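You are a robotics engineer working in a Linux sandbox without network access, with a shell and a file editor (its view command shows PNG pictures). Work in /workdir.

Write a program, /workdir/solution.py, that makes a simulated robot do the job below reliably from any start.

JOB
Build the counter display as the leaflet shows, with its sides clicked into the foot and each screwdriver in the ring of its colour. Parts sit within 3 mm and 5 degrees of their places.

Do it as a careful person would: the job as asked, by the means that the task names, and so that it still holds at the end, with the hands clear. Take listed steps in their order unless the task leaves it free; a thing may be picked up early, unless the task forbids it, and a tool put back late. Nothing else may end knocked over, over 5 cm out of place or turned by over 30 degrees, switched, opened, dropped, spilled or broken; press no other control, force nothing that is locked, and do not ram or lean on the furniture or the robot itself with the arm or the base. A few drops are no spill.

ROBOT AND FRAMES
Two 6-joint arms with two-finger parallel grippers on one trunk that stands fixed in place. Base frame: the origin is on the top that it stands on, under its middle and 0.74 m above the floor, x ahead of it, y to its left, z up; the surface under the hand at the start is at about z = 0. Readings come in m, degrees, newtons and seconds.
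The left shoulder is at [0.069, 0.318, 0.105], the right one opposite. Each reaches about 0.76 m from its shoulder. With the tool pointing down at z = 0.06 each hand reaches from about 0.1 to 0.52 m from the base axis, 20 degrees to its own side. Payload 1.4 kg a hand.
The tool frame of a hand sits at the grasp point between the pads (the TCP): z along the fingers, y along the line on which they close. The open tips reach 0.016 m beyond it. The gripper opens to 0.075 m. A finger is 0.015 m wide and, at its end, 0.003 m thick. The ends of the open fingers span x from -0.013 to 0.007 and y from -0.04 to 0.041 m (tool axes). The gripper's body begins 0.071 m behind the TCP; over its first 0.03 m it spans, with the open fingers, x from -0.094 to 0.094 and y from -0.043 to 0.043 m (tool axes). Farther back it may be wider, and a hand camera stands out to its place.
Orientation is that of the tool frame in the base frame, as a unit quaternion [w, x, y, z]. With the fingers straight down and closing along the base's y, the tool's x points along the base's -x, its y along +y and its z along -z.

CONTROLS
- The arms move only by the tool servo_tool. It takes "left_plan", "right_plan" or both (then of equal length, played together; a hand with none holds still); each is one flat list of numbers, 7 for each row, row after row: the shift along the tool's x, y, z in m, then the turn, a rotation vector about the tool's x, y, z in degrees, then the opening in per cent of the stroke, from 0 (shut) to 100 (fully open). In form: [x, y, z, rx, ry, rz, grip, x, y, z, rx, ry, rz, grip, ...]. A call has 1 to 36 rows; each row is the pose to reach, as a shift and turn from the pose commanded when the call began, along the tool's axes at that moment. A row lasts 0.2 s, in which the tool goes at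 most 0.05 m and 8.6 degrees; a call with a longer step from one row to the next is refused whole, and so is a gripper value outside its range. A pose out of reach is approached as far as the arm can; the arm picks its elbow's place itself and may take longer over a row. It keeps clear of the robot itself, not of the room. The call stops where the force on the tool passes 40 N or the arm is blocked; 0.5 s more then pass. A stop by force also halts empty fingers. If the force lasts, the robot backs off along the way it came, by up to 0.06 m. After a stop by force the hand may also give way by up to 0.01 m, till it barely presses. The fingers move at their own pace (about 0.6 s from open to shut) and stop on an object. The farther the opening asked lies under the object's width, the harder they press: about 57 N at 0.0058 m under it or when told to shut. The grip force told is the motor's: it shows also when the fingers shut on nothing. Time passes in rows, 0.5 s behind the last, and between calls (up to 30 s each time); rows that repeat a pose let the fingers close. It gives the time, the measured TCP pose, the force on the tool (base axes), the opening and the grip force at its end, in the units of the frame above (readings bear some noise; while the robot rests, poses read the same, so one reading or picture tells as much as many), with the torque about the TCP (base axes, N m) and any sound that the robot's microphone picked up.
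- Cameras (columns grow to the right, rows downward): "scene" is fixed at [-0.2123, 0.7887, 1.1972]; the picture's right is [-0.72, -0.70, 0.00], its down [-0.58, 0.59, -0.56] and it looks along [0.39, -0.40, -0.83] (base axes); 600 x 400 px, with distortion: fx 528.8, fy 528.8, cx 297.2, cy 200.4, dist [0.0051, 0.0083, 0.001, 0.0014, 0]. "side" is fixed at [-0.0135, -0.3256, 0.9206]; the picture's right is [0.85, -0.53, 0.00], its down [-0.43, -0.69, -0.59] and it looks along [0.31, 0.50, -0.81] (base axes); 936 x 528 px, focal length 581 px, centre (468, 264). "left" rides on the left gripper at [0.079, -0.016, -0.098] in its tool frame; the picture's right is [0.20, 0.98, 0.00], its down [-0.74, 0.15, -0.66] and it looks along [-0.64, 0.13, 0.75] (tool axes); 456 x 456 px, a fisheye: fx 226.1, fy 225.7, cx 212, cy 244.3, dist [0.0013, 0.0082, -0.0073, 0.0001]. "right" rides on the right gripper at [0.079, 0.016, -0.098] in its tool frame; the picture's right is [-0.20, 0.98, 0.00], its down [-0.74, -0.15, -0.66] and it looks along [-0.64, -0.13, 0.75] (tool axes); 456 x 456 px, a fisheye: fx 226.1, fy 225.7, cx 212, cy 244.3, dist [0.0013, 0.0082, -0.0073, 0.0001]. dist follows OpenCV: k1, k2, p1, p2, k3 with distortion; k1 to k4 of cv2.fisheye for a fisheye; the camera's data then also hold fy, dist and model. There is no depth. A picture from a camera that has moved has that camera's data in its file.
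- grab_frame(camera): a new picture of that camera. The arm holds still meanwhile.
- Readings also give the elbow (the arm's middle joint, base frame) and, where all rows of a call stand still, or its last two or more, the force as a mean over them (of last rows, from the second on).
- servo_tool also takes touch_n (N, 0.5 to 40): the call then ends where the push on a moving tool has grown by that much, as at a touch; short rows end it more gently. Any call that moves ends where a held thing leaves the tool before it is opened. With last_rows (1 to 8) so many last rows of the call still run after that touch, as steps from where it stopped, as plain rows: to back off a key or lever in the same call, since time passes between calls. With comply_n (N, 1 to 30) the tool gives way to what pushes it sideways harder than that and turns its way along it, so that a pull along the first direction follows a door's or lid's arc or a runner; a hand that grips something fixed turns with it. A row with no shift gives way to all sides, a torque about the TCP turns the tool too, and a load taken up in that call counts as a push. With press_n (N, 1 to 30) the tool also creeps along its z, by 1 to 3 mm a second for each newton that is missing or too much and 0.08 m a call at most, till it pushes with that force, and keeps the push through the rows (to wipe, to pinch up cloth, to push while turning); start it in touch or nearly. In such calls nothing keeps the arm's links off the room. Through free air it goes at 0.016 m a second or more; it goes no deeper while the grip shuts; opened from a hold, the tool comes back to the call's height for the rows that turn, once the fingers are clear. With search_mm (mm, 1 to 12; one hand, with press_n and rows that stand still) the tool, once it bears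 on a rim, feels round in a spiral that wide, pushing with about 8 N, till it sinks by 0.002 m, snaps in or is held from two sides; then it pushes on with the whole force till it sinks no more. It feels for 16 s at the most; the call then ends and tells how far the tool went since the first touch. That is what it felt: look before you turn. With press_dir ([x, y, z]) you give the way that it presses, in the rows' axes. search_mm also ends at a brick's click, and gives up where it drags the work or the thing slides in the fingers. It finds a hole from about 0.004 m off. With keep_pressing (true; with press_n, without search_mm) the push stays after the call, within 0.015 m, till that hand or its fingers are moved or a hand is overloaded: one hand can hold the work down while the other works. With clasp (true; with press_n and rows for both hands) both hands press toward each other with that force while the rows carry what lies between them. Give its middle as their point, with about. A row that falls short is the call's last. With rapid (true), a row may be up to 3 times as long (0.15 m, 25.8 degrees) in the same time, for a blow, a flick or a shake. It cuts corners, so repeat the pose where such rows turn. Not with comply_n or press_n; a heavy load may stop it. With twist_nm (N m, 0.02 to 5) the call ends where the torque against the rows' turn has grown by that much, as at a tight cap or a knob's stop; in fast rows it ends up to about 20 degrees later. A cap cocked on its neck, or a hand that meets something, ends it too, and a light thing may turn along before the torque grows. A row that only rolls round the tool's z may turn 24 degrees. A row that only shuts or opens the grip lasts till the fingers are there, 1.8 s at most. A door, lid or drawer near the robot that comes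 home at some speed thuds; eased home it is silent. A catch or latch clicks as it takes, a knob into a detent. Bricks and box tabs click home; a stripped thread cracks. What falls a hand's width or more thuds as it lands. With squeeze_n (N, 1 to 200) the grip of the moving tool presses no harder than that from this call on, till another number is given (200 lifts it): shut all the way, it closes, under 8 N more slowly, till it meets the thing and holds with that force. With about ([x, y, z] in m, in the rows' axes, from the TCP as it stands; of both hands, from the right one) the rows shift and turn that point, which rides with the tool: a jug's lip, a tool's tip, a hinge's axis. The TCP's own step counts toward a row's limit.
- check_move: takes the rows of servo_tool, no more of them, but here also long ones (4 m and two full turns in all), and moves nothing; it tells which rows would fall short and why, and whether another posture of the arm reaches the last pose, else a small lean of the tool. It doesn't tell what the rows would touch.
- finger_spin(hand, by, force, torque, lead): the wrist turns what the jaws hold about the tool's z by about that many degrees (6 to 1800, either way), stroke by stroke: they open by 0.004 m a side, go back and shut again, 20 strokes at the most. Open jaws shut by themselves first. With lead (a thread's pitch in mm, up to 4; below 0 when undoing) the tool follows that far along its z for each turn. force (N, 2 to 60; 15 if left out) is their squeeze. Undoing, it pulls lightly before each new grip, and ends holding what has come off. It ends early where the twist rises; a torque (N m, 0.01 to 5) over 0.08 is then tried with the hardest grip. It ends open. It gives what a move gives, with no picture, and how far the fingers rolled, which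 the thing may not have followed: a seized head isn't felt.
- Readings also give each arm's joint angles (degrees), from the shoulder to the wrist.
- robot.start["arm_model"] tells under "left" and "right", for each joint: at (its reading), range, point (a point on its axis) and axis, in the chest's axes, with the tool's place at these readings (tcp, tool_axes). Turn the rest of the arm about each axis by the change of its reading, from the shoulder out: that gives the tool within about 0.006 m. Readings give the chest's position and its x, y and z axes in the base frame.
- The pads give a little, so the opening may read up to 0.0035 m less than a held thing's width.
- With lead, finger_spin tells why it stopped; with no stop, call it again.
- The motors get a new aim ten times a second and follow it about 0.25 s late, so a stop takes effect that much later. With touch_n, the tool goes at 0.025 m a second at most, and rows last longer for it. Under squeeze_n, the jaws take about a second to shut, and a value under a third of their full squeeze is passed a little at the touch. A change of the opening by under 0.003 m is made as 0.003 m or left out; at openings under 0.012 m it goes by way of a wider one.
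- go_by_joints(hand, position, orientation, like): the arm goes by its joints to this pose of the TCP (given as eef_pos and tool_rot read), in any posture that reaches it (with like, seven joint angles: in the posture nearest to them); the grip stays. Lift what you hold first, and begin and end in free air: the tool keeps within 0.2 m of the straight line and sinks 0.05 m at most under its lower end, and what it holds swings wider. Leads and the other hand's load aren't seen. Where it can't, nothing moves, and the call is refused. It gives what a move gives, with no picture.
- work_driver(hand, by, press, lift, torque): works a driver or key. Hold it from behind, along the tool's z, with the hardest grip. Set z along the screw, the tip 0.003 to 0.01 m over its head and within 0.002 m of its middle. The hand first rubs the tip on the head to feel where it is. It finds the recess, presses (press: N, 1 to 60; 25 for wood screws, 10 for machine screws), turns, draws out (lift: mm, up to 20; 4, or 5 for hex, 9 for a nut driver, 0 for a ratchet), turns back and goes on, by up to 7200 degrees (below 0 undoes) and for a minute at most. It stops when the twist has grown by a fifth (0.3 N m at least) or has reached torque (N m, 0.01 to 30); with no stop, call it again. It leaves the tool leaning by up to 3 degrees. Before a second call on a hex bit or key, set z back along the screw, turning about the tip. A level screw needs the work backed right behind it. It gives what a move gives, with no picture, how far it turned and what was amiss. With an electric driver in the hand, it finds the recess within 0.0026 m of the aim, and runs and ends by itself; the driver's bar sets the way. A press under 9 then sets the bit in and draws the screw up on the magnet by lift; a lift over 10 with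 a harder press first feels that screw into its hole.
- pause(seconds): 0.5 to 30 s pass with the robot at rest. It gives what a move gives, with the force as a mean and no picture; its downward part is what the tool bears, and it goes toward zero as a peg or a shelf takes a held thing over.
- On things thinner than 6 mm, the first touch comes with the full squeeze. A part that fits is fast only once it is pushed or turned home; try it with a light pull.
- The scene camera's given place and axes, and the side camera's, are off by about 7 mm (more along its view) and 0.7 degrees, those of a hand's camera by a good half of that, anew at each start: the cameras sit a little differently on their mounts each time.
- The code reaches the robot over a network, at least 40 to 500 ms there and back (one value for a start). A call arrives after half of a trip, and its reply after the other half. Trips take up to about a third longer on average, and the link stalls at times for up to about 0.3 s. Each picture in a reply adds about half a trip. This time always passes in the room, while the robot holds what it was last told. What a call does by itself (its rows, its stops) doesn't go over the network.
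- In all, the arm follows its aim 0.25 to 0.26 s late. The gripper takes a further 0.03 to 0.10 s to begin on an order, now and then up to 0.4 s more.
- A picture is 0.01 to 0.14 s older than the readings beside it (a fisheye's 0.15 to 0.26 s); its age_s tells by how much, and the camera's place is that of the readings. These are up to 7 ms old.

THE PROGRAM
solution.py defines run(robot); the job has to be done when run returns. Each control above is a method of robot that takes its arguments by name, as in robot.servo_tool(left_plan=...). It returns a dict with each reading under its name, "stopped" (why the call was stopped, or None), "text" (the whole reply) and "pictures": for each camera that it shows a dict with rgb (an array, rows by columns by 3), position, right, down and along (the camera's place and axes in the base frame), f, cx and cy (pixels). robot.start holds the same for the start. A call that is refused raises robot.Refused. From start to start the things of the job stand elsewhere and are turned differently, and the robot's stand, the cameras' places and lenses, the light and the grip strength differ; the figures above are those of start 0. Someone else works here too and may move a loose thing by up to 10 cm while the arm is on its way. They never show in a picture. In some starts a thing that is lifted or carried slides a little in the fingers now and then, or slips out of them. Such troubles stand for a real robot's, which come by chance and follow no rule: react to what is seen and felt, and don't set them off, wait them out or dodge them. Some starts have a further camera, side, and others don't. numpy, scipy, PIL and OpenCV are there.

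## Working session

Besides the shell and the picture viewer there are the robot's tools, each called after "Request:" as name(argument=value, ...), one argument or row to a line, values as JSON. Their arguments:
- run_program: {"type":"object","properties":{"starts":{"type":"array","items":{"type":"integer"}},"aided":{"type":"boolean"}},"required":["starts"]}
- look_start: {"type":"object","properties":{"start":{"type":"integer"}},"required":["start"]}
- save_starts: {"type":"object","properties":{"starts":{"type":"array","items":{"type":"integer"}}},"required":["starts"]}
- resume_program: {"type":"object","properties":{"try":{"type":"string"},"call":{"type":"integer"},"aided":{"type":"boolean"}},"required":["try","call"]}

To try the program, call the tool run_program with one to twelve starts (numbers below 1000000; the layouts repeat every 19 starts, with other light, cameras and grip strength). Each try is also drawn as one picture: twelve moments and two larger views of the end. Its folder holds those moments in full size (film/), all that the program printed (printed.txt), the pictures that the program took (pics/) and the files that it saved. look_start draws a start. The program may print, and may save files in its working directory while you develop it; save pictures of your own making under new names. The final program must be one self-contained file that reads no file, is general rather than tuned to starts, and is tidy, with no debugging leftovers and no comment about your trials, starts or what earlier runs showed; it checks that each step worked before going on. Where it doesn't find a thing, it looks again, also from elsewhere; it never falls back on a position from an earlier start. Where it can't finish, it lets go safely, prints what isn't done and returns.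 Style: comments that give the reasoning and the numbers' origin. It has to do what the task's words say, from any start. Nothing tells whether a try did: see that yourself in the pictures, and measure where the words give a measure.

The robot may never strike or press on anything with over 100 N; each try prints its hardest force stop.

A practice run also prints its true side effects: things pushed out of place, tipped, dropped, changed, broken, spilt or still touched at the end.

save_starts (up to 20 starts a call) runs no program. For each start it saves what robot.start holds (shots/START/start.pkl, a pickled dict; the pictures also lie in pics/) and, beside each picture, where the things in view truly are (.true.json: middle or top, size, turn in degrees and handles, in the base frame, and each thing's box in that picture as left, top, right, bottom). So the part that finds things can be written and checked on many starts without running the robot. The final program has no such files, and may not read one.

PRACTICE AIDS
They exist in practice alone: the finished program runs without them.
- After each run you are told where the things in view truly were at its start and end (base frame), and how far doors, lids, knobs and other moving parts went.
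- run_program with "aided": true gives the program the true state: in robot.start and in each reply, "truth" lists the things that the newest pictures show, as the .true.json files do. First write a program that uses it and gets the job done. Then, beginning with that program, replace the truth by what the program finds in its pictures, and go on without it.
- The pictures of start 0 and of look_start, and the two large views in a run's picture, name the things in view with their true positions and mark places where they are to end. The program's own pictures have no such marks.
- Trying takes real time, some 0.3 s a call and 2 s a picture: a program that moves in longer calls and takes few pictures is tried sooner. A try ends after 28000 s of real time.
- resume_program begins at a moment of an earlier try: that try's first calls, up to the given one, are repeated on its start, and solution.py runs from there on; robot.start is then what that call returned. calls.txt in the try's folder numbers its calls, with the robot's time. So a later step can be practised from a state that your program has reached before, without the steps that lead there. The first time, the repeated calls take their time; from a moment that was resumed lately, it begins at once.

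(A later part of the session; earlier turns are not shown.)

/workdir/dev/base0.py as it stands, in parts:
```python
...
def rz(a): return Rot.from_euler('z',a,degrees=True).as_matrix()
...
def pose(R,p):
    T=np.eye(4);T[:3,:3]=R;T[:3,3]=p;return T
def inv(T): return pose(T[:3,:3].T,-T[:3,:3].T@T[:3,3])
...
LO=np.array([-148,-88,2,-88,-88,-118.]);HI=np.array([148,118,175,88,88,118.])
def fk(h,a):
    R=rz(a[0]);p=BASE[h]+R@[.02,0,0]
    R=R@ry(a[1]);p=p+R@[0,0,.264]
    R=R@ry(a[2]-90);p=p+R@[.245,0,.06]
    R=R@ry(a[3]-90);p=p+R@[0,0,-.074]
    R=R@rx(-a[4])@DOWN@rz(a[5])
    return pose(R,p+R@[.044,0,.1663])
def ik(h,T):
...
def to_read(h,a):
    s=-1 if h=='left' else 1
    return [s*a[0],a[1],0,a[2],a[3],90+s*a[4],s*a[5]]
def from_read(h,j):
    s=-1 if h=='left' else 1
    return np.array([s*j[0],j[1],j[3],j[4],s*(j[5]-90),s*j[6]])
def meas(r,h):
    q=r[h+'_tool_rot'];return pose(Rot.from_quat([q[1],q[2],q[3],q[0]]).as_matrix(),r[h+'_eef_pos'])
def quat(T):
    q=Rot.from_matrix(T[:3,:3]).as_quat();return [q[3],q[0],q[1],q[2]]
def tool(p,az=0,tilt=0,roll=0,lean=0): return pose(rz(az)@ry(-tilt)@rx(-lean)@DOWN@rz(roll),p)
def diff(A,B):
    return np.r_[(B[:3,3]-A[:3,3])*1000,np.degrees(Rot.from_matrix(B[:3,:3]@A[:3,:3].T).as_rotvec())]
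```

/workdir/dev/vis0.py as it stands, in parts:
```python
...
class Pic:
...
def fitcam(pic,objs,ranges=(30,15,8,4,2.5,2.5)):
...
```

View /workdir/v/a.png

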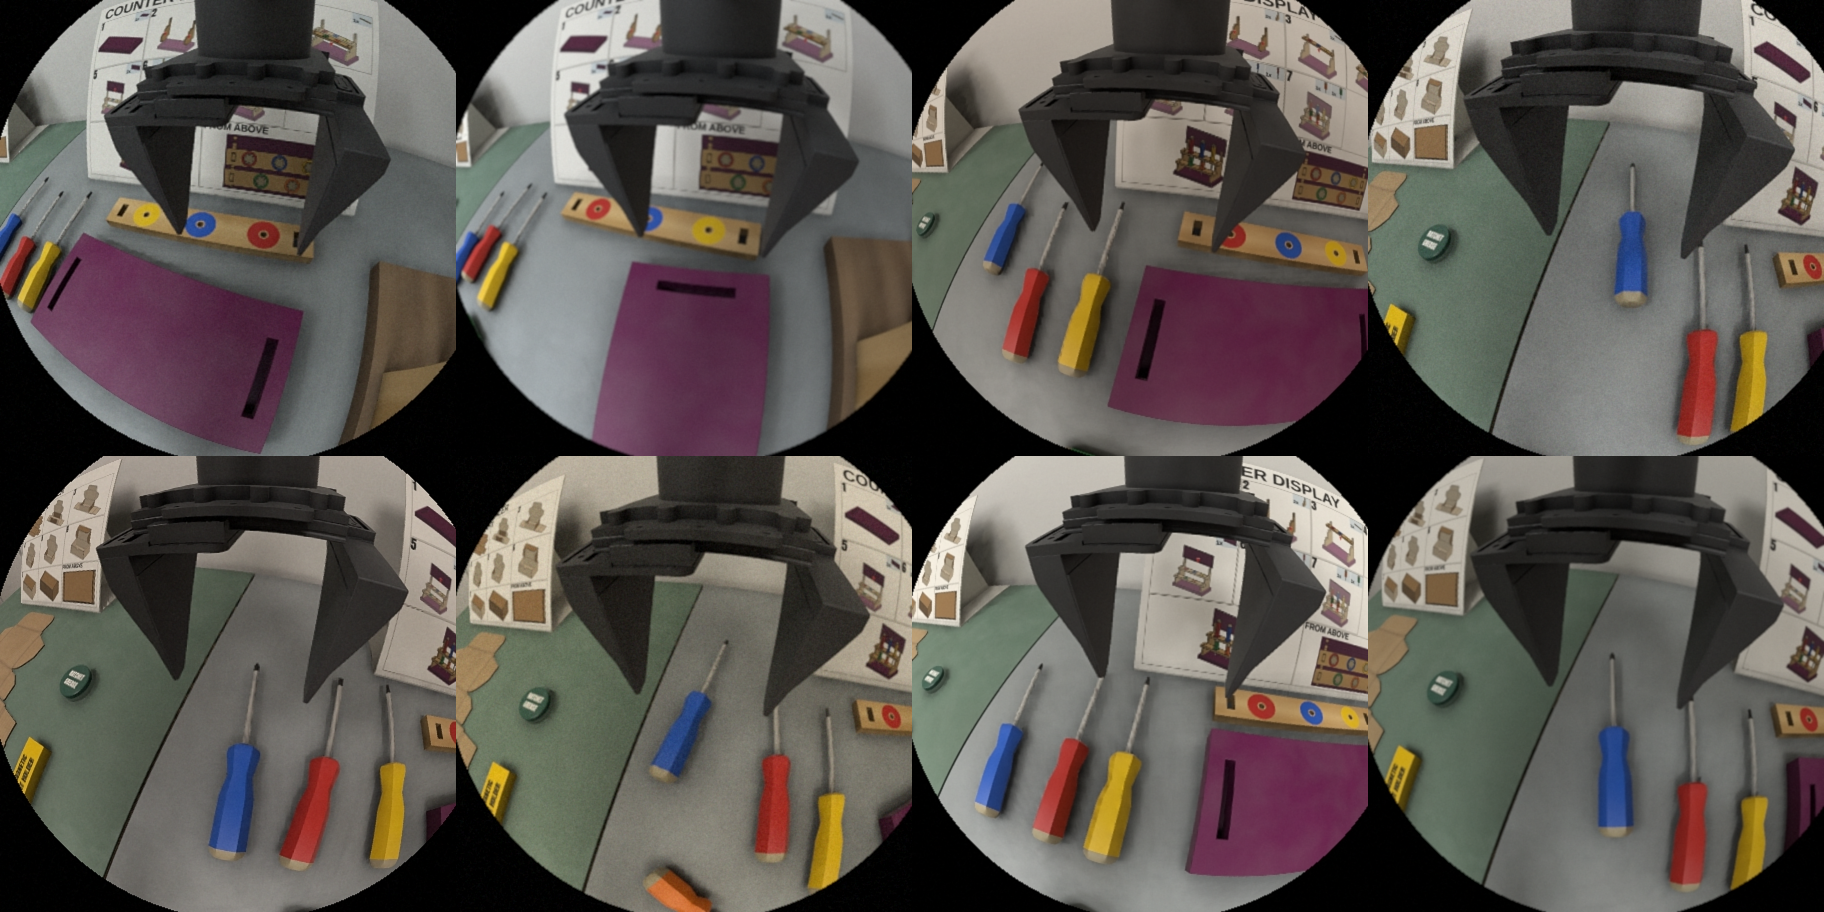

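View /workdir/v/b.png

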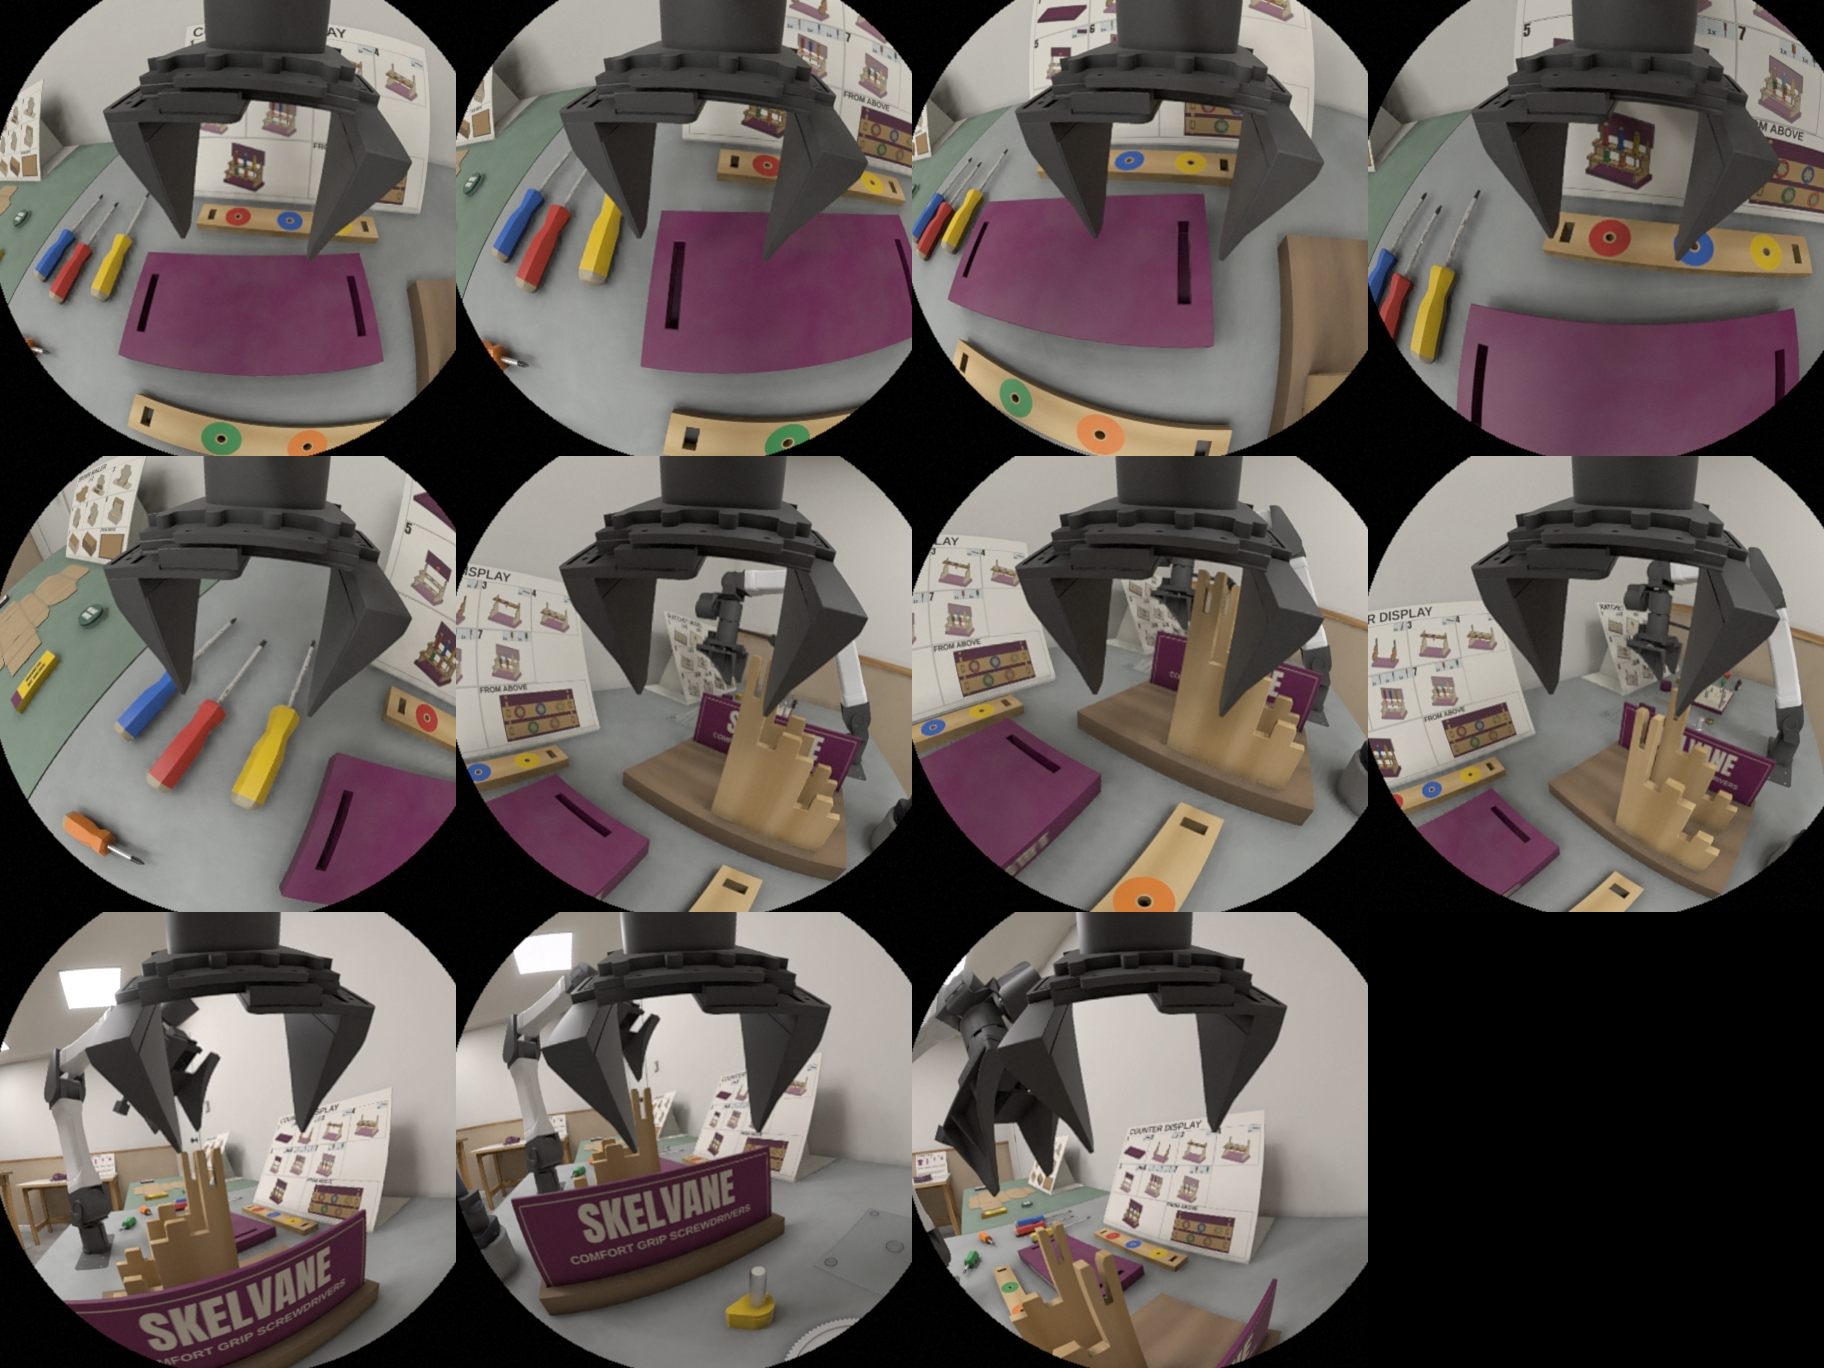

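```bash
cd /workdir; python3 dev/m1.py
```

```text
7 left (409, np.float64(0.22406188434669141)) [15.8 -1.9 10.4  3.3  7.3 -0.9] [-5.9  2.5 95.1 72.2 -1.5 -5.5]
8 left (216, np.float64(0.2915166756468843)) [21.5 -7.  15.3  0.2  8.3 -1. ] [12.4 13.7 99.2 66.7 -0.4 12.2]
9 left (327, np.float64(0.27918388820781936)) [20.1  2.   6.   5.1  5.8 -1.1] [-21.9  17.1  94.9  67.5  -0.  -22.2]
10 left (113, np.float64(0.10257977131959554)) [12.7 -2.9  5.7  2.1  7.9 -1.1] [ 0.2 37.2 66.2 76.3 -0.2 -0.1]
11 left (121, np.float64(0.07890764213666158)) [20.3 -9.5 16.4 -1.1  5.7 -0.5] [32.5 30.4 71.5 78.1 -0.6 12.1]
12 left (349, np.float64(0.1881141428190777)) [13.6  5.  -2.7  5.2  5.3  0.1] [-24.6 -28.8 118.4  50.7  32.7  32.4]
13 left (425, np.float64(0.3174056161186153)) [16.9  8.9  0.4  6.4  4.5  0.1] [-35.5 -27.9 127.3  45.7  21.2  27.3]
14 left (424, np.float64(0.22654854292412724)) [18.8 10.7 -0.3  6.9  3.8 -0.2] [-43.5 -20.2  95.6  65.7  10.3  12.8]
15 right (426, np.float64(0.40552237447631234)) [ 5.5 -2.2 -4.8 -1.2 -0.8  0.9] [ 34.9 -30.8 121.1  40.4 -28.  -22.1]
16 right (342, np.float64(0.2439412125739615)) [ 3.5 -4.2 -5.5 -0.8 -1.   1.3] [ 23.5 -31.5 126.1  50.2 -30.5 -36.6]
17 right (439, np.float64(0.20832981335380082)) [-3.3 -0.2 -5.5 -1.4 -0.9  0.1] [ 47.5 -10.6  92.6  48.3  -2.2  -1.6]
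```

View /workdir/v/a.png

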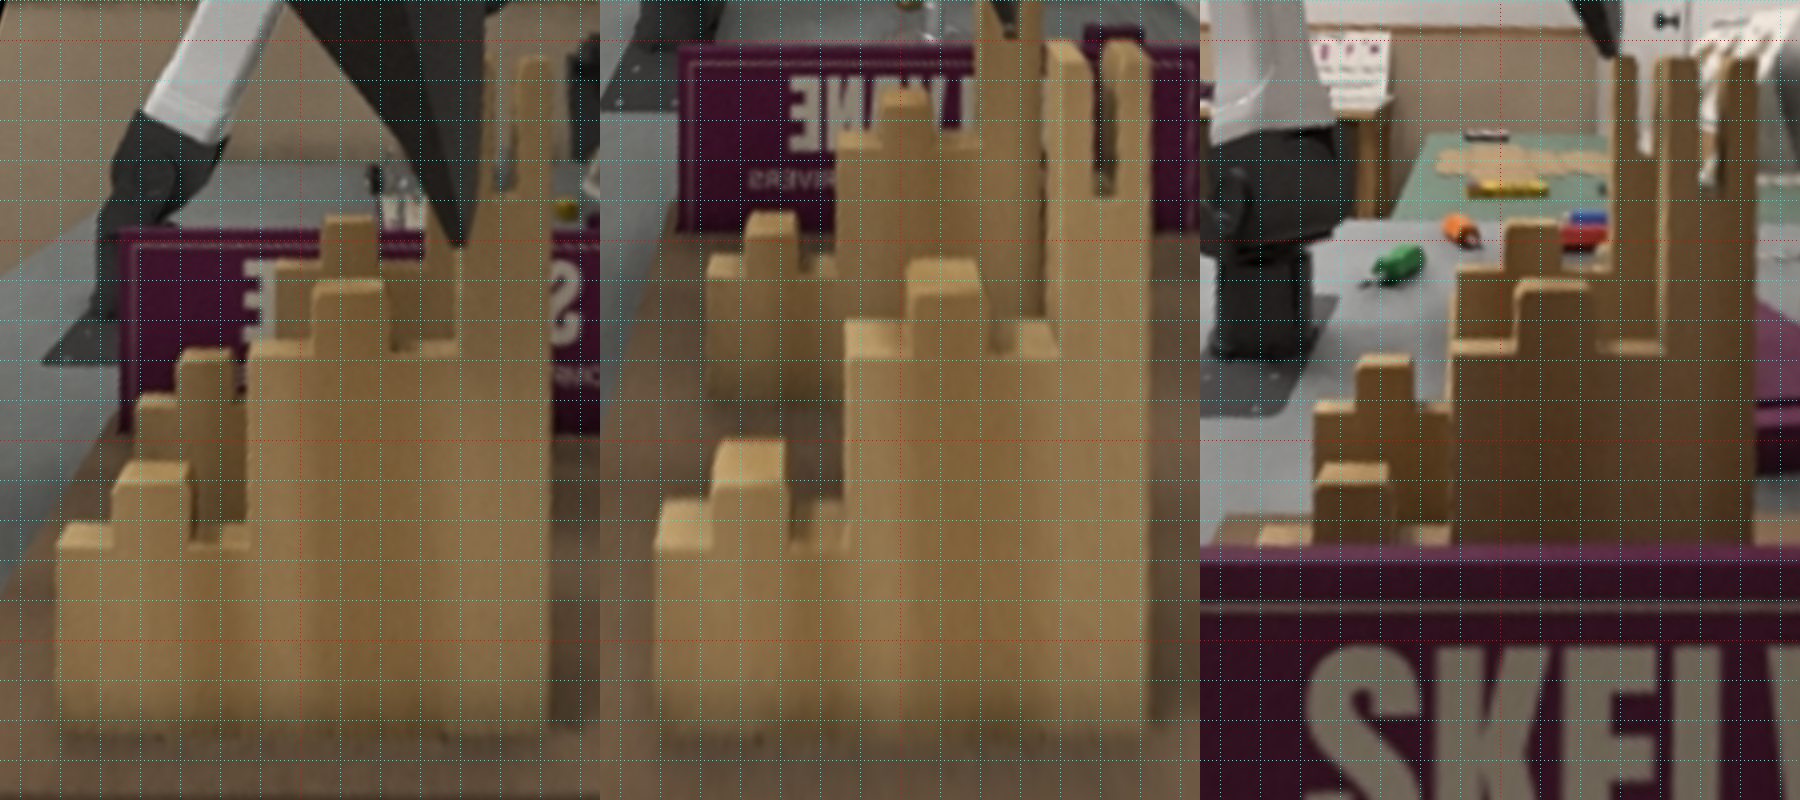

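View /workdir/v/b.png

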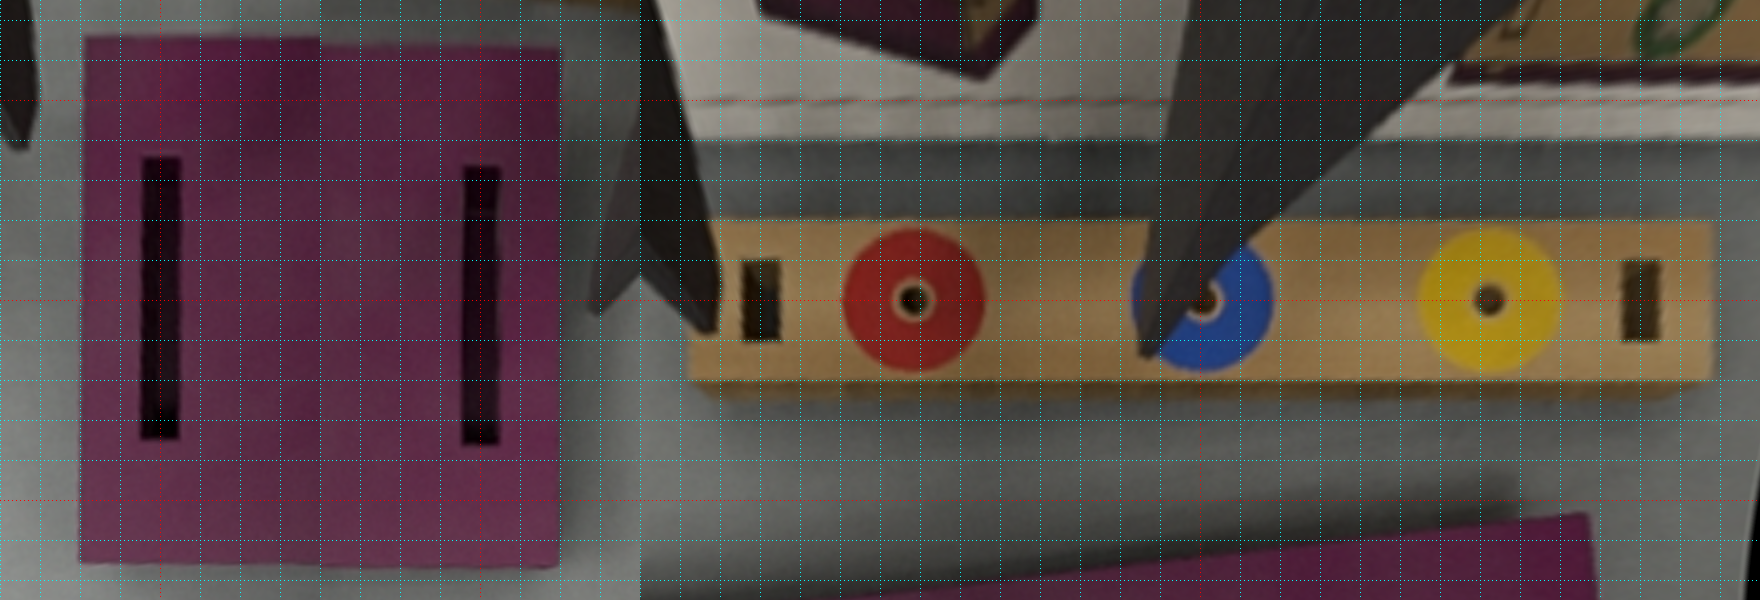

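```bash
cd /workdir
cat > dev/e2.py <<'EOF'
def rows_to(C,Ts,g):
    o=[]
    for T in Ts:
        E=inv(C)@T;o+=[*E[:3,3],*np.degrees(Rot.from_matrix(E[:3,:3]).as_rotvec()),g]
    return [float(x) for x in o]
def run(robot):
    log=[];fr=[];fing=[]
    def go(h,T,shot=True):
        a,ok=ik(h,T)
        if not ok: return
        try: r=robot.go_by_joints(hand=h,position=list(T[:3,3]),orientation=quat(T),like=to_read(h,a))
        except robot.Refused as e: print('refused',e); return
        if r['stopped']: print(r['stopped'])
        if shot:
            r=robot.pause(seconds=.5);g=robot.grab_frame(camera=h);log.append((r,g))
        return r
    go('left',tool([.3,.45,.2],20,35),False)
    go('right',tool([.38,-.32,.27],0,50),False)
    go('left',tool([.36,.25,.2],0,35),False)
    for h in ('left','right'):
        for g in (100,70,40,10,0,100):
            r=robot.servo_tool(**{h+'_plan':[0,0,0,0,0,0,g]*5});fing.append((r,robot.grab_frame(camera=h)))
    h='left'
    C=tool([.34,.22,.14],0,30);r=go(h,C,False);fr.append((C,r))
    r=robot.servo_tool(left_plan=[0,0,0,0,0,0,100]);fr.append((C,r))
    for ax in range(3):
        for d in [2]*6+[-2]*12+[2]*6:
            T=C.copy();T[ax,3]+=d/1000
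            r=robot.servo_tool(left_plan=rows_to(C,[T],100));C=T;fr.append((C,r))
    for j in (3,4,5):
        for d in [.7]*5+[-.7]*10+[.7]*5:
            a=ik(h,C)[0];a[j]+=d;T=fk(h,a)
            r=robot.servo_tool(left_plan=rows_to(C,[T],100));C=T;fr.append((C,r))
    rng=np.random.default_rng(0)
    for h,n in (('left',26),('right',14)):
        k=0
        while k<n:
            p=[rng.uniform(.25,.42),rng.uniform(.15,.36),rng.uniform(.1,.24)] if h=='left' else [rng.uniform(.27,.42),rng.uniform(-.05,.13),rng.uniform(.27,.32)]
            T=tool(p,rng.uniform(-110,110),rng.uniform(-10,50),rng.uniform(-30,30) if h=='left' else rng.uniform(-100,100))
            a,ok=ik(h,T)
            c=T[:3,3]+T[:3,:3]@[.079,0,-.098];al=T[:3,:3]@[-.2,0,.98];v=np.array([.33,.16,.02])-c;v/=np.linalg.norm(v)
            if not ok or (np.minimum(a-LO,HI-a)<3).any() or al@v<.8 or (h=='left' and c[1]<.1) or c[2]<(.1 if h=='left' else .26): continue
            go(h,T);k+=1
        if h=='left': go('left',tool([.3,.45,.2],20,35),False)
    pickle.dump((log,fr,fing),open('log.pkl','wb'))
EOF
cat dev/base0.py dev/e2.py > solution.py
```

```text
(no output)
```

Request:
run_program(
  starts=[0],
)

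```text
start 0: the program ran to its end; ended at 261 s after 282 calls; force stops 0; side effects: none; picture: runs/004_start0/film.png
truly, at the start (base frame, m): display foot middle [0.331, 0.159, 0.013], turned -79.0 degrees; display sign middle [0.37, -0.194, 0.06], turned 11.0 degrees; green stubby screwdriver middle [0.22, 0.363, 0.013], turned -1.0 degrees; orange stubby screwdriver middle [0.157, 0.452, 0.013], turned 7.0 degrees; two-hole rail middle [0.151, 0.21, 0.007], turned 96.0 degrees; red screwdriver middle [0.366, 0.425, 0.013], turned 92.0 degrees; blue screwdriver middle [0.466, 0.491, 0.013], turned 89.0 degrees; yellow screwdriver middle [0.4, 0.356, 0.013], turned 95.0 degrees; three-hole rail middle [0.489, 0.133, 0.007], turned -88.0 degrees; stepped display side middle [0.304, -0.064, 0.101], turned -79.0 degrees; stepped display side middle [0.318, -0.133, 0.101], turned -79.0 degrees; yellow bit holder carton middle [0.245, 0.71, 0.008], turned 5.0 degrees; clear model cover middle [0.425, -0.37, 0.012], turned -90.0 degrees; yellow selector cam middle [0.265, -0.273, 0.029], turned -20.0 degrees; toothed ratchet wheel middle [0.275, -0.36, 0.025], turned -90.0 degrees; slotted panel rest middle [0.357, -0.125, 0.013], turned -79.0 degrees
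truly, at the end (base frame, m): display foot middle [0.331, 0.159, 0.013], turned -79.0 degrees; display sign middle [0.37, -0.194, 0.06], turned 11.0 degrees; green stubby screwdriver middle [0.22, 0.363, 0.013], turned -1.0 degrees; orange stubby screwdriver middle [0.157, 0.452, 0.013], turned 7.0 degrees; two-hole rail middle [0.151, 0.21, 0.007], turned 96.0 degrees; red screwdriver middle [0.366, 0.425, 0.013], turned 92.0 degrees; blue screwdriver middle [0.466, 0.491, 0.013], turned 89.0 degrees; yellow screwdriver middle [0.4, 0.356, 0.013], turned 95.0 degrees; three-hole rail middle [0.489, 0.133, 0.007], turned -88.0 degrees; stepped display side middle [0.304, -0.064, 0.101], turned -79.0 degrees; stepped display side middle [0.318, -0.133, 0.101], turned -79.0 degrees; yellow bit holder carton middle [0.245, 0.71, 0.008], turned 5.0 degrees; green grease tin middle [0.395, 0.72, 0.008], turned -90.0 degrees; slotted panel rest middle [0.357, -0.125, 0.013], turned -79.0 degrees; display leaflet middle [0.624, 0.165, 0.133], turned -90.0 degrees; brown mailer right inner wall middle [0.25, 0.829, 0.002], turned to -0.0 degrees (shut 90.0, open 0.0)
truly, parts that move: brown mailer right inner wall turns from 90 (shut) to 0 (open) degrees: -0 at the start, -0 to -0 on the way, -0 at the end
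```

```bash
cd /workdir; cat > dev/m2.py <<'EOF'
from vis0 import *
import matplotlib; matplotlib.use('Agg'); import matplotlib.pyplot as plt
log,fr,fing=pickle.load(open('runs/004_start0/log.pkl','rb'))
qc=np.array([ik('left',C)[0] for C,r in fr]);qm=np.array([ik('left',meas(r,'left'))[0] for C,r in fr]);qr=np.array([from_read('left',r['left_joint angles']) for C,r in fr])
f,ax=plt.subplots(3,3,figsize=(15,9));ax=ax.ravel()
for j in range(6): ax[j].plot(qc[:,j]);ax[j].plot(qr[:,j],'.-');ax[j].set_title('j%d'%(j+1))
for j in range(3): ax[6+j].plot([C[j,3]*1000 for C,r in fr]);ax[6+j].plot([r['left_eef_pos'][j]*1000 for C,r in fr],'.-')
plt.tight_layout();plt.savefig('v/a.png',dpi=90)
print(len(log),[r['left_width'] for r,g in fing[:6]],[r['right_width'] for r,g in fing[6:]])
print(fr[5][1]['text'][-400:])
EOF
python3 dev/m2.py
```

```text
Traceback (most recent call last):
  File "/workdir/dev/m2.py", line 2, in <module>
    import matplotlib; matplotlib.use('Agg'); import matplotlib.pyplot as plt
    ^^^^^^^^^^^^^^^^^
ModuleNotFoundError: No module named 'matplotlib'
```

```bash
cd /workdir; cat > dev/plot.py <<'EOF'
import numpy as np,cv2
COL=[(200,80,0),(0,0,220),(0,150,0),(150,0,150),(0,140,200),(0,0,0)]
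def panel(series,title='',w=500,h=260):
    im=np.full((h,w,3),255,np.uint8)
    series=[s if isinstance(s,tuple) else (np.arange(len(s)),s,True) for s in series]
    X=np.concatenate([s[0] for s in series]);Y=np.concatenate([s[1] for s in series])
    x0,x1,y0,y1=X.min(),X.max()+1e-9,Y.min(),Y.max()+1e-9
    for k,s in enumerate(series):
        p=np.c_[10+(np.array(s[0])-x0)/(x1-x0)*(w-20),h-10-(np.array(s[1])-y0)/(y1-y0)*(h-35)].astype(np.int32)
        if len(s)>2: cv2.polylines(im,[p],False,COL[k%6],1,cv2.LINE_AA)
        for q in p: cv2.circle(im,tuple(int(v) for v in q),2,COL[k%6],-1)
    cv2.putText(im,'%s y %.2f..%.2f x %.1f..%.1f'%(title,y0,y1,x0,x1),(5,15),0,.45,(0,0,0),1,cv2.LINE_AA);cv2.rectangle(im,(0,0),(w-1,h-1),(0,0,0))
    return im
def save(ps,cols,out):
    while len(ps)%cols: ps.append(ps[0]*0)
    cv2.imwrite(out,np.vstack([np.hstack(ps[i:i+cols]) for i in range(0,len(ps),cols)]))
EOF
cat > dev/m2.py <<'EOF'
from vis0 import *
from plot import *
log,fr,fing=pickle.load(open('runs/004_start0/log.pkl','rb'))
qc=np.array([ik('left',C)[0] for C,r in fr]);qr=np.array([from_read('left',r['left_joint angles']) for C,r in fr])
ps=[panel([qc[:,j],qr[:,j]],'j%d'%(j+1)) for j in range(6)]
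ps+=[panel([[C[j,3]*1000 for C,r in fr],[r['left_eef_pos'][j]*1000 for C,r in fr]],'xyz'[j]) for j in range(3)]
save(ps,3,'v/a.png')
print(len(log),[r['left_width'] for r,g in fing[:6]],[r['right_width'] for r,g in fing[6:]])
print(fr[5][1]['text'][-200:])
EOF
python3 dev/m2.py
```

```text
40 [0.075, 0.053, 0.0301, 0.008, 0.0, 0.0746] [0.075, 0.053, 0.0301, 0.008, 0.0, 0.075]
ght_elbow: [-0.005, -0.294, 0.3549]
left joints allow a turn about the tool's z of: [140.0, -100.0]
chest position: [-0.0, -0.0, 0.1051]
chest axes: [[1.0, 0.0, 0.0], [0.0, 1.0, 0.0], [0.0, 0.0, 1.0]]
```

View /workdir/v/a.png

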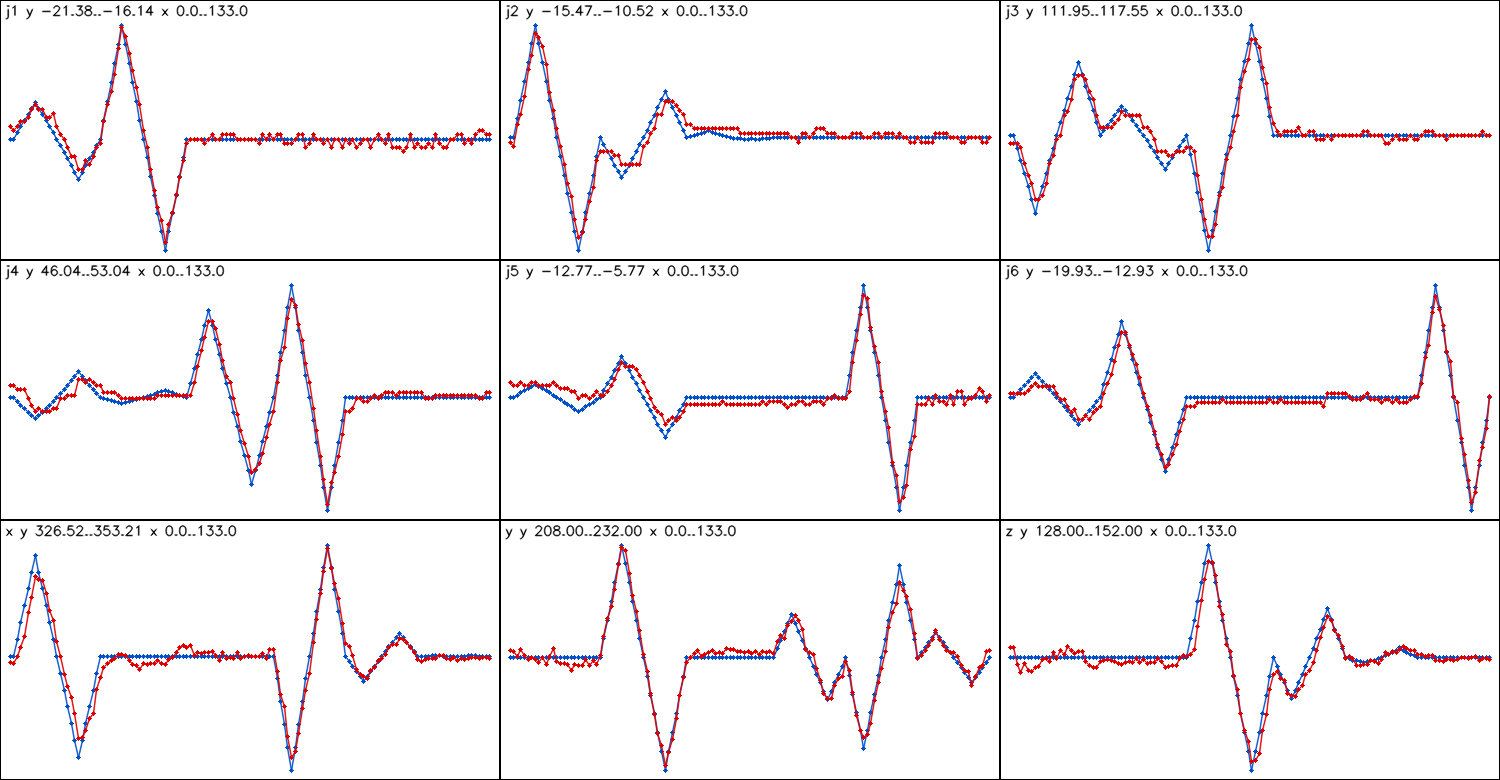

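```bash
cd /workdir; cat > dev/m3.py <<'EOF'
from vis0 import *
log,fr,fing=pickle.load(open('runs/004_start0/log.pkl','rb'))
foot=pose(rz(11),[.331,.159,0]);r3=pose(rz(2),[.489,.133,0]);r2=pose(rz(6),[.151,.21,0]);rest=pose(rz(11),[.357,-.125,0])
poses=[foot,r3,r2,rest]
dims=[([-.066,-.13,0],[.066,.13,.026],'purple'),([-.02,-.128,0],[.02,.128,.014],'wood'),([-.02,-.128,0],[.02,.128,.014],'wood'),([-.138,-.088,0],[.138,.088,.025],'wood')]
out=[]
for k,(r,g) in enumerate(log):
    h=list(g['pictures'])[0];p=Pic(g['pictures'][h])
    o=fitcam(p,[(T,*d) for T,d in zip(poses,dims)])
    a=from_read(h,r[h+'_joint angles']);M=meas(r,h);E=inv(M)@p.T@inv(p.T0)@M
    out.append((h,ik(h,M)[0],M,p.T0,p.T,o))
    print(k,h,o[0],round(o[1],2),a,diff(np.eye(4),E).round(1),diff(M,M@E).round(1))
pickle.dump(out,open('v/cal0.pkl','wb'))
EOF
python3 dev/m3.py
```

```text
0 left 333 0.19 [-12.9   4.1  87.2  63.8  34.3  53.3] [-3.  -8.5 -3.7 -1.6 -0.7  2.4] [-8.3 -2.3  4.5  0.2 -2.9 -0.7]
1 left 433 0.26 [ -4.2 -10.8 119.4  64.7  29.8  85.5] [-3.5 -4.6 -2.6 -1.5 -0.   2.5] [-4.9 -1.7  3.6  0.1 -2.5 -1.4]
2 left 165 0.13 [-15.2   2.5 102.8  65.  -19.1 -73.5] [-0.5 -3.1 -3.8  0.6 -0.2  1.3] [ 2.  -2.2  3.9  0.2 -0.3 -1.4]
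3 left 341 0.23 [12.9 -3.  83.4 81.8 16.3 30.7] [ 3.5  6.8 -4.2  0.7 -1.6  2.2] [-2.1  8.3  2.  -0.4 -1.7 -2.1]
4 left 204 0.24 [ -8.6   7.1  89.4  83.6  -3.2 -87. ] [ 20.3  -4.4 -35.2   5.3  -3.2   1.7] [  0.1 -22.7  34.    2.1  -5.7  -2. ]
5 left 322 0.23 [-21.3   5.1 101.3  67.9  -4.9 -28.6] [ 0.2 -5.5 -3.  -0.1 -1.3  1.4] [ 0.2 -5.6  2.8  0.4 -1.2 -1.5]
6 left 395 0.17 [ 10.7 -16.7 110.2  62.2  11.9  54.2] [ 0.  -2.8 -5.6 -1.1 -1.1  2. ] [-4.3 -1.2  4.4  0.8 -1.8 -1.6]
7 left 121 0.51 [-11.3  10.2  74.9  73.   -3.6   7.4] [-17.3  28.9  -7.7   4.6   4.1   3.4] [20.7 22.3 16.4 -1.6  5.2 -4.4]
8 left 239 0.62 [-14.3   6.5  99.9  51.9  12.9  32.6] [ 14.   10.  -10.5   0.6  -1.2  -0.8] [-3.8 19.4  3.8 -1.5 -0.1  0.5]
9 left 273 0.17 [-17.2 -10.6 116.5  69.7  -4.6 -38.4] [ 0.5 -4.9 -3.3  0.2 -1.5  1.5] [ 1.  -5.   3.2  0.5 -1.4 -1.6]
10 left 119 0.29 [-22.9   2.7 104.8  54.9 -28.2 -76.1] [-17.7  13.    3.4   0.2   0.8   1.6] [-1.6 21.9  3.7 -0.1  0.9 -1.6]
11 left 306 0.2 [ 3.7 15.  83.5 71.4 28.5 51.6] [ 3.2 -8.5 -3.2 -1.7 -2.1  2.4] [-9.2 -1.5  2.6 -0.2 -3.5 -0.9]
12 left 176 0.2 [ -4.9  -2.5 111.7  73.4   4.  -60.8] [-0.6 -3.1 -1.9  0.9 -1.1  1.5] [ 3.  -1.2  1.8  0.3 -1.4 -1.4]
13 left 305 0.45 [-18.    2.2  85.3  72.2  -3.    8.3] [-1.6 11.3 -0.2  3.3 -0.1  1.3] [ 6.   9.5  1.8 -2.3  1.3 -2.4]
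14 left 330 0.25 [ 19.  -30.9 111.6  62.7  13.8  24.5] [-4.1  2.6  6.   1.  -0.7  1.7] [ 7.3  1.7 -2.   0.2 -0.6 -2. ]
15 left 200 0.18 [14.7 -4.5 92.8 67.  29.3 30.5] [ 0.6  7.6 10.6  1.7 -1.   1.2] [  7.8   2.8 -10.   -1.2  -0.9  -1.7]
16 left 413 0.25 [-11.3   1.2  90.8  83.6  14.4  43.3] [-2.1 -6.1 -2.8 -1.5 -1.   1.9] [-3.9 -4.3  3.9  0.1 -2.2 -1.3]
17 left 267 0.28 [-22.    7.7  88.5  77.9  17.5  66.3] [ 1.4 -6.9 -1.  -1.9 -2.   1.6] [-6.9  1.6  0.7 -2.  -2.3 -0.9]
18 left 444 0.21 [-0.2 10.2 81.4 82.9 33.  67. ] [-1.3 -6.7 -2.2 -1.6 -0.7  2.2] [-6.  -1.9  3.3  0.  -2.7 -0.9]
19 left 187 0.1 [ 21.7 -37.8 125.4  51.7  17.3  -5.8] [-7.9 12.4 45.   6.6 -1.4  3.2] [ 33.4  12.4 -31.2  -2.   -3.9  -6. ]
20 left 177 0.18 [-12.6   7.7  95.3  69.4  -8.7 -60.4] [-0.  -3.7 -3.4  0.7 -0.5  1.5] [ 2.2 -2.8  3.5  0.1 -0.6 -1.6]
21 left 432 0.27 [  6.7  -6.2 120.7  49.8  44.3  47.2] [-1.9 -6.3 -2.6 -1.1 -0.7  2.7] [-4.5 -2.8  4.8  0.9 -2.8 -0.9]
22 left 351 0.25 [-15.4   0.4  84.9  80.6  20.8  56.7] [-2.3 -6.5 -2.7 -1.7 -0.8  1.9] [-6.1 -2.7  3.3 -0.2 -2.5 -1. ]
23 left 203 0.2 [ -3.7   3.1  83.   76.6  -2.2 -20.3] [-0.5 -4.9 -3.8  0.3 -1.   1.9] [ 0.7 -4.6  4.1  0.6 -1.  -1.8]
24 left 181 0.21 [ 7.4  7.1 86.4 80.5  0.9 -8.2] [-1.9 -6.1 -4.6 -1.  -0.9  1.9] [ 3.  -5.4  4.9  1.4 -0.6 -1.7]
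25 left 398 0.22 [ 7.7 -0.3 89.5 71.  14.2 37.8] [ 4.   2.  -3.4  0.1 -1.9  2.1] [-3.2  4.4  1.4 -0.4 -2.  -2. ]
26 right 269 0.12 [ 53.5  18.6  59.1  59.3 -20.6 -68.6] [-8.   1.4  3.6 -0.4 -2.4 -3.7] [-6.1  6.4  0.7  1.2 -1.5  4. ]
27 right 447 0.2 [ 39.8  20.5  56.5  80.2 -38.5  36. ] [-4.6  1.8 -0.  -1.8  0.5 -3.8] [ 4.2  2.3  1.2  2.3 -1.9  3.1]
28 right 423 0.54 [ 40.1   4.1  63.7  76.  -25.9 -28.4] [ 29.6  -8.1 -14.2  -1.7  -6.1  -2.6] [  1.  -32.2 -10.3   5.9  -1.8   2.8]
29 right 395 0.23 [  43.9   13.1   56.5   73.   -18.2 -100.3] [-10.5  -1.8   2.6   0.7  -2.1  -3.7] [-8.   7.4  0.6  0.7 -1.3  4.1]
30 right 391 0.2 [  42.2   20.1   54.5   72.2  -21.  -101.7] [-11.4  -3.5   3.    0.5  -2.2  -4. ] [-8.   9.   1.9  0.9 -1.2  4.4]
31 right 290 0.25 [60.8 10.5 68.8 53.5 13.9 52.7] [-23.9  27.1 -10.7   1.5   5.9  -1.9] [ 7.9 14.3 33.9 -3.4  4.3  3.3]
32 right 367 0.32 [ 48.4 -12.6  85.4  57.3   5.5  55.8] [-18.2  46.  -10.9   4.3   4.4  -2.2] [ 6.8 25.4 43.2 -5.   3.8  2. ]
33 right 305 0.26 [ 47.5  17.1  56.9  71.8   8.6 -77.1] [-12.6   1.4   4.4  -0.2  -2.7  -3.6] [-5.5 11.5 -4.4 -0.   0.2  4.5]
34 right 329 0.16 [ 50.8  17.9  54.9  61.1  -0.2 -21.3] [-10.8   2.6   4.5  -1.6  -0.3  -4. ] [ 1.1 11.4  3.4 -1.4 -1.2  3.9]
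35 right 448 0.26 [ 40.1  13.1  48.7  84.3 -26.4 -38.1] [-8.6  0.3  2.1 -1.2 -1.9 -3.8] [ 0.2  7.8  4.1  1.6 -1.8  3.8]
36 right 294 0.15 [48.9 12.3 58.4 65.5  4.6 23.3] [-3.9  3.7  2.  -1.4  0.4 -3.8] [ 2.1  5.   1.9 -1.2 -1.1  3.8]
37 right 376 0.29 [ 64.8 -11.7  99.2  45.8  17.3 -65.5] [-11.    1.    4.1  -1.   -2.3  -4.1] [-4.6 10.6 -2.2 -1.5 -0.6  4.5]
38 right 300 0.21 [ 64.4  33.9  20.8  81.8   3.7 -36.1] [-8.1  1.8  6.2 -2.  -1.7 -3.9] [-1.5 10.2 -1.  -0.4 -0.7  4.6]
39 right 261 0.09 [ 54.5  24.3  39.9  79.7 -29.7 -49.7] [-5.9  0.   2.4 -1.1 -2.3 -3.8] [-2.4  5.4  2.4  2.2 -1.3  3.9]
```

```bash
cd /workdir; cat > dev/m4.py <<'EOF'
from vis0 import *
log,fr,fing=pickle.load(open('runs/004_start0/log.pkl','rb'))
o=[]
for k in (0,2,4,6,8,10):
    r,g=fing[k];im=list(g['pictures'].values())[0]['rgb']
    im=(255*np.clip(im/140.,0,1)**.7).astype('uint8')[180:420,50:410]
    im=cv2.resize(im,None,fx=2.5,fy=2.5,interpolation=cv2.INTER_CUBIC).copy()
    for u in range(50,410,50): cv2.putText(im,str(u),(int((u-50)*2.5),12),0,.4,(0,0,255));im[::6,int((u-50+.5)*2.5)]=(0,0,255)
    for v in range(200,420,50): cv2.putText(im,str(v),(0,int((v-180)*2.5)),0,.4,(0,0,255));im[int((v-180+.5)*2.5),::6]=(0,0,255)
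    o.append(im)
cv2.imwrite('v/a.png',np.vstack([np.hstack([o[i],o[i+3]]) for i in (0,2)])[:,:,::-1])
EOF
python3 dev/m4.py
```

```text
(no output)
```

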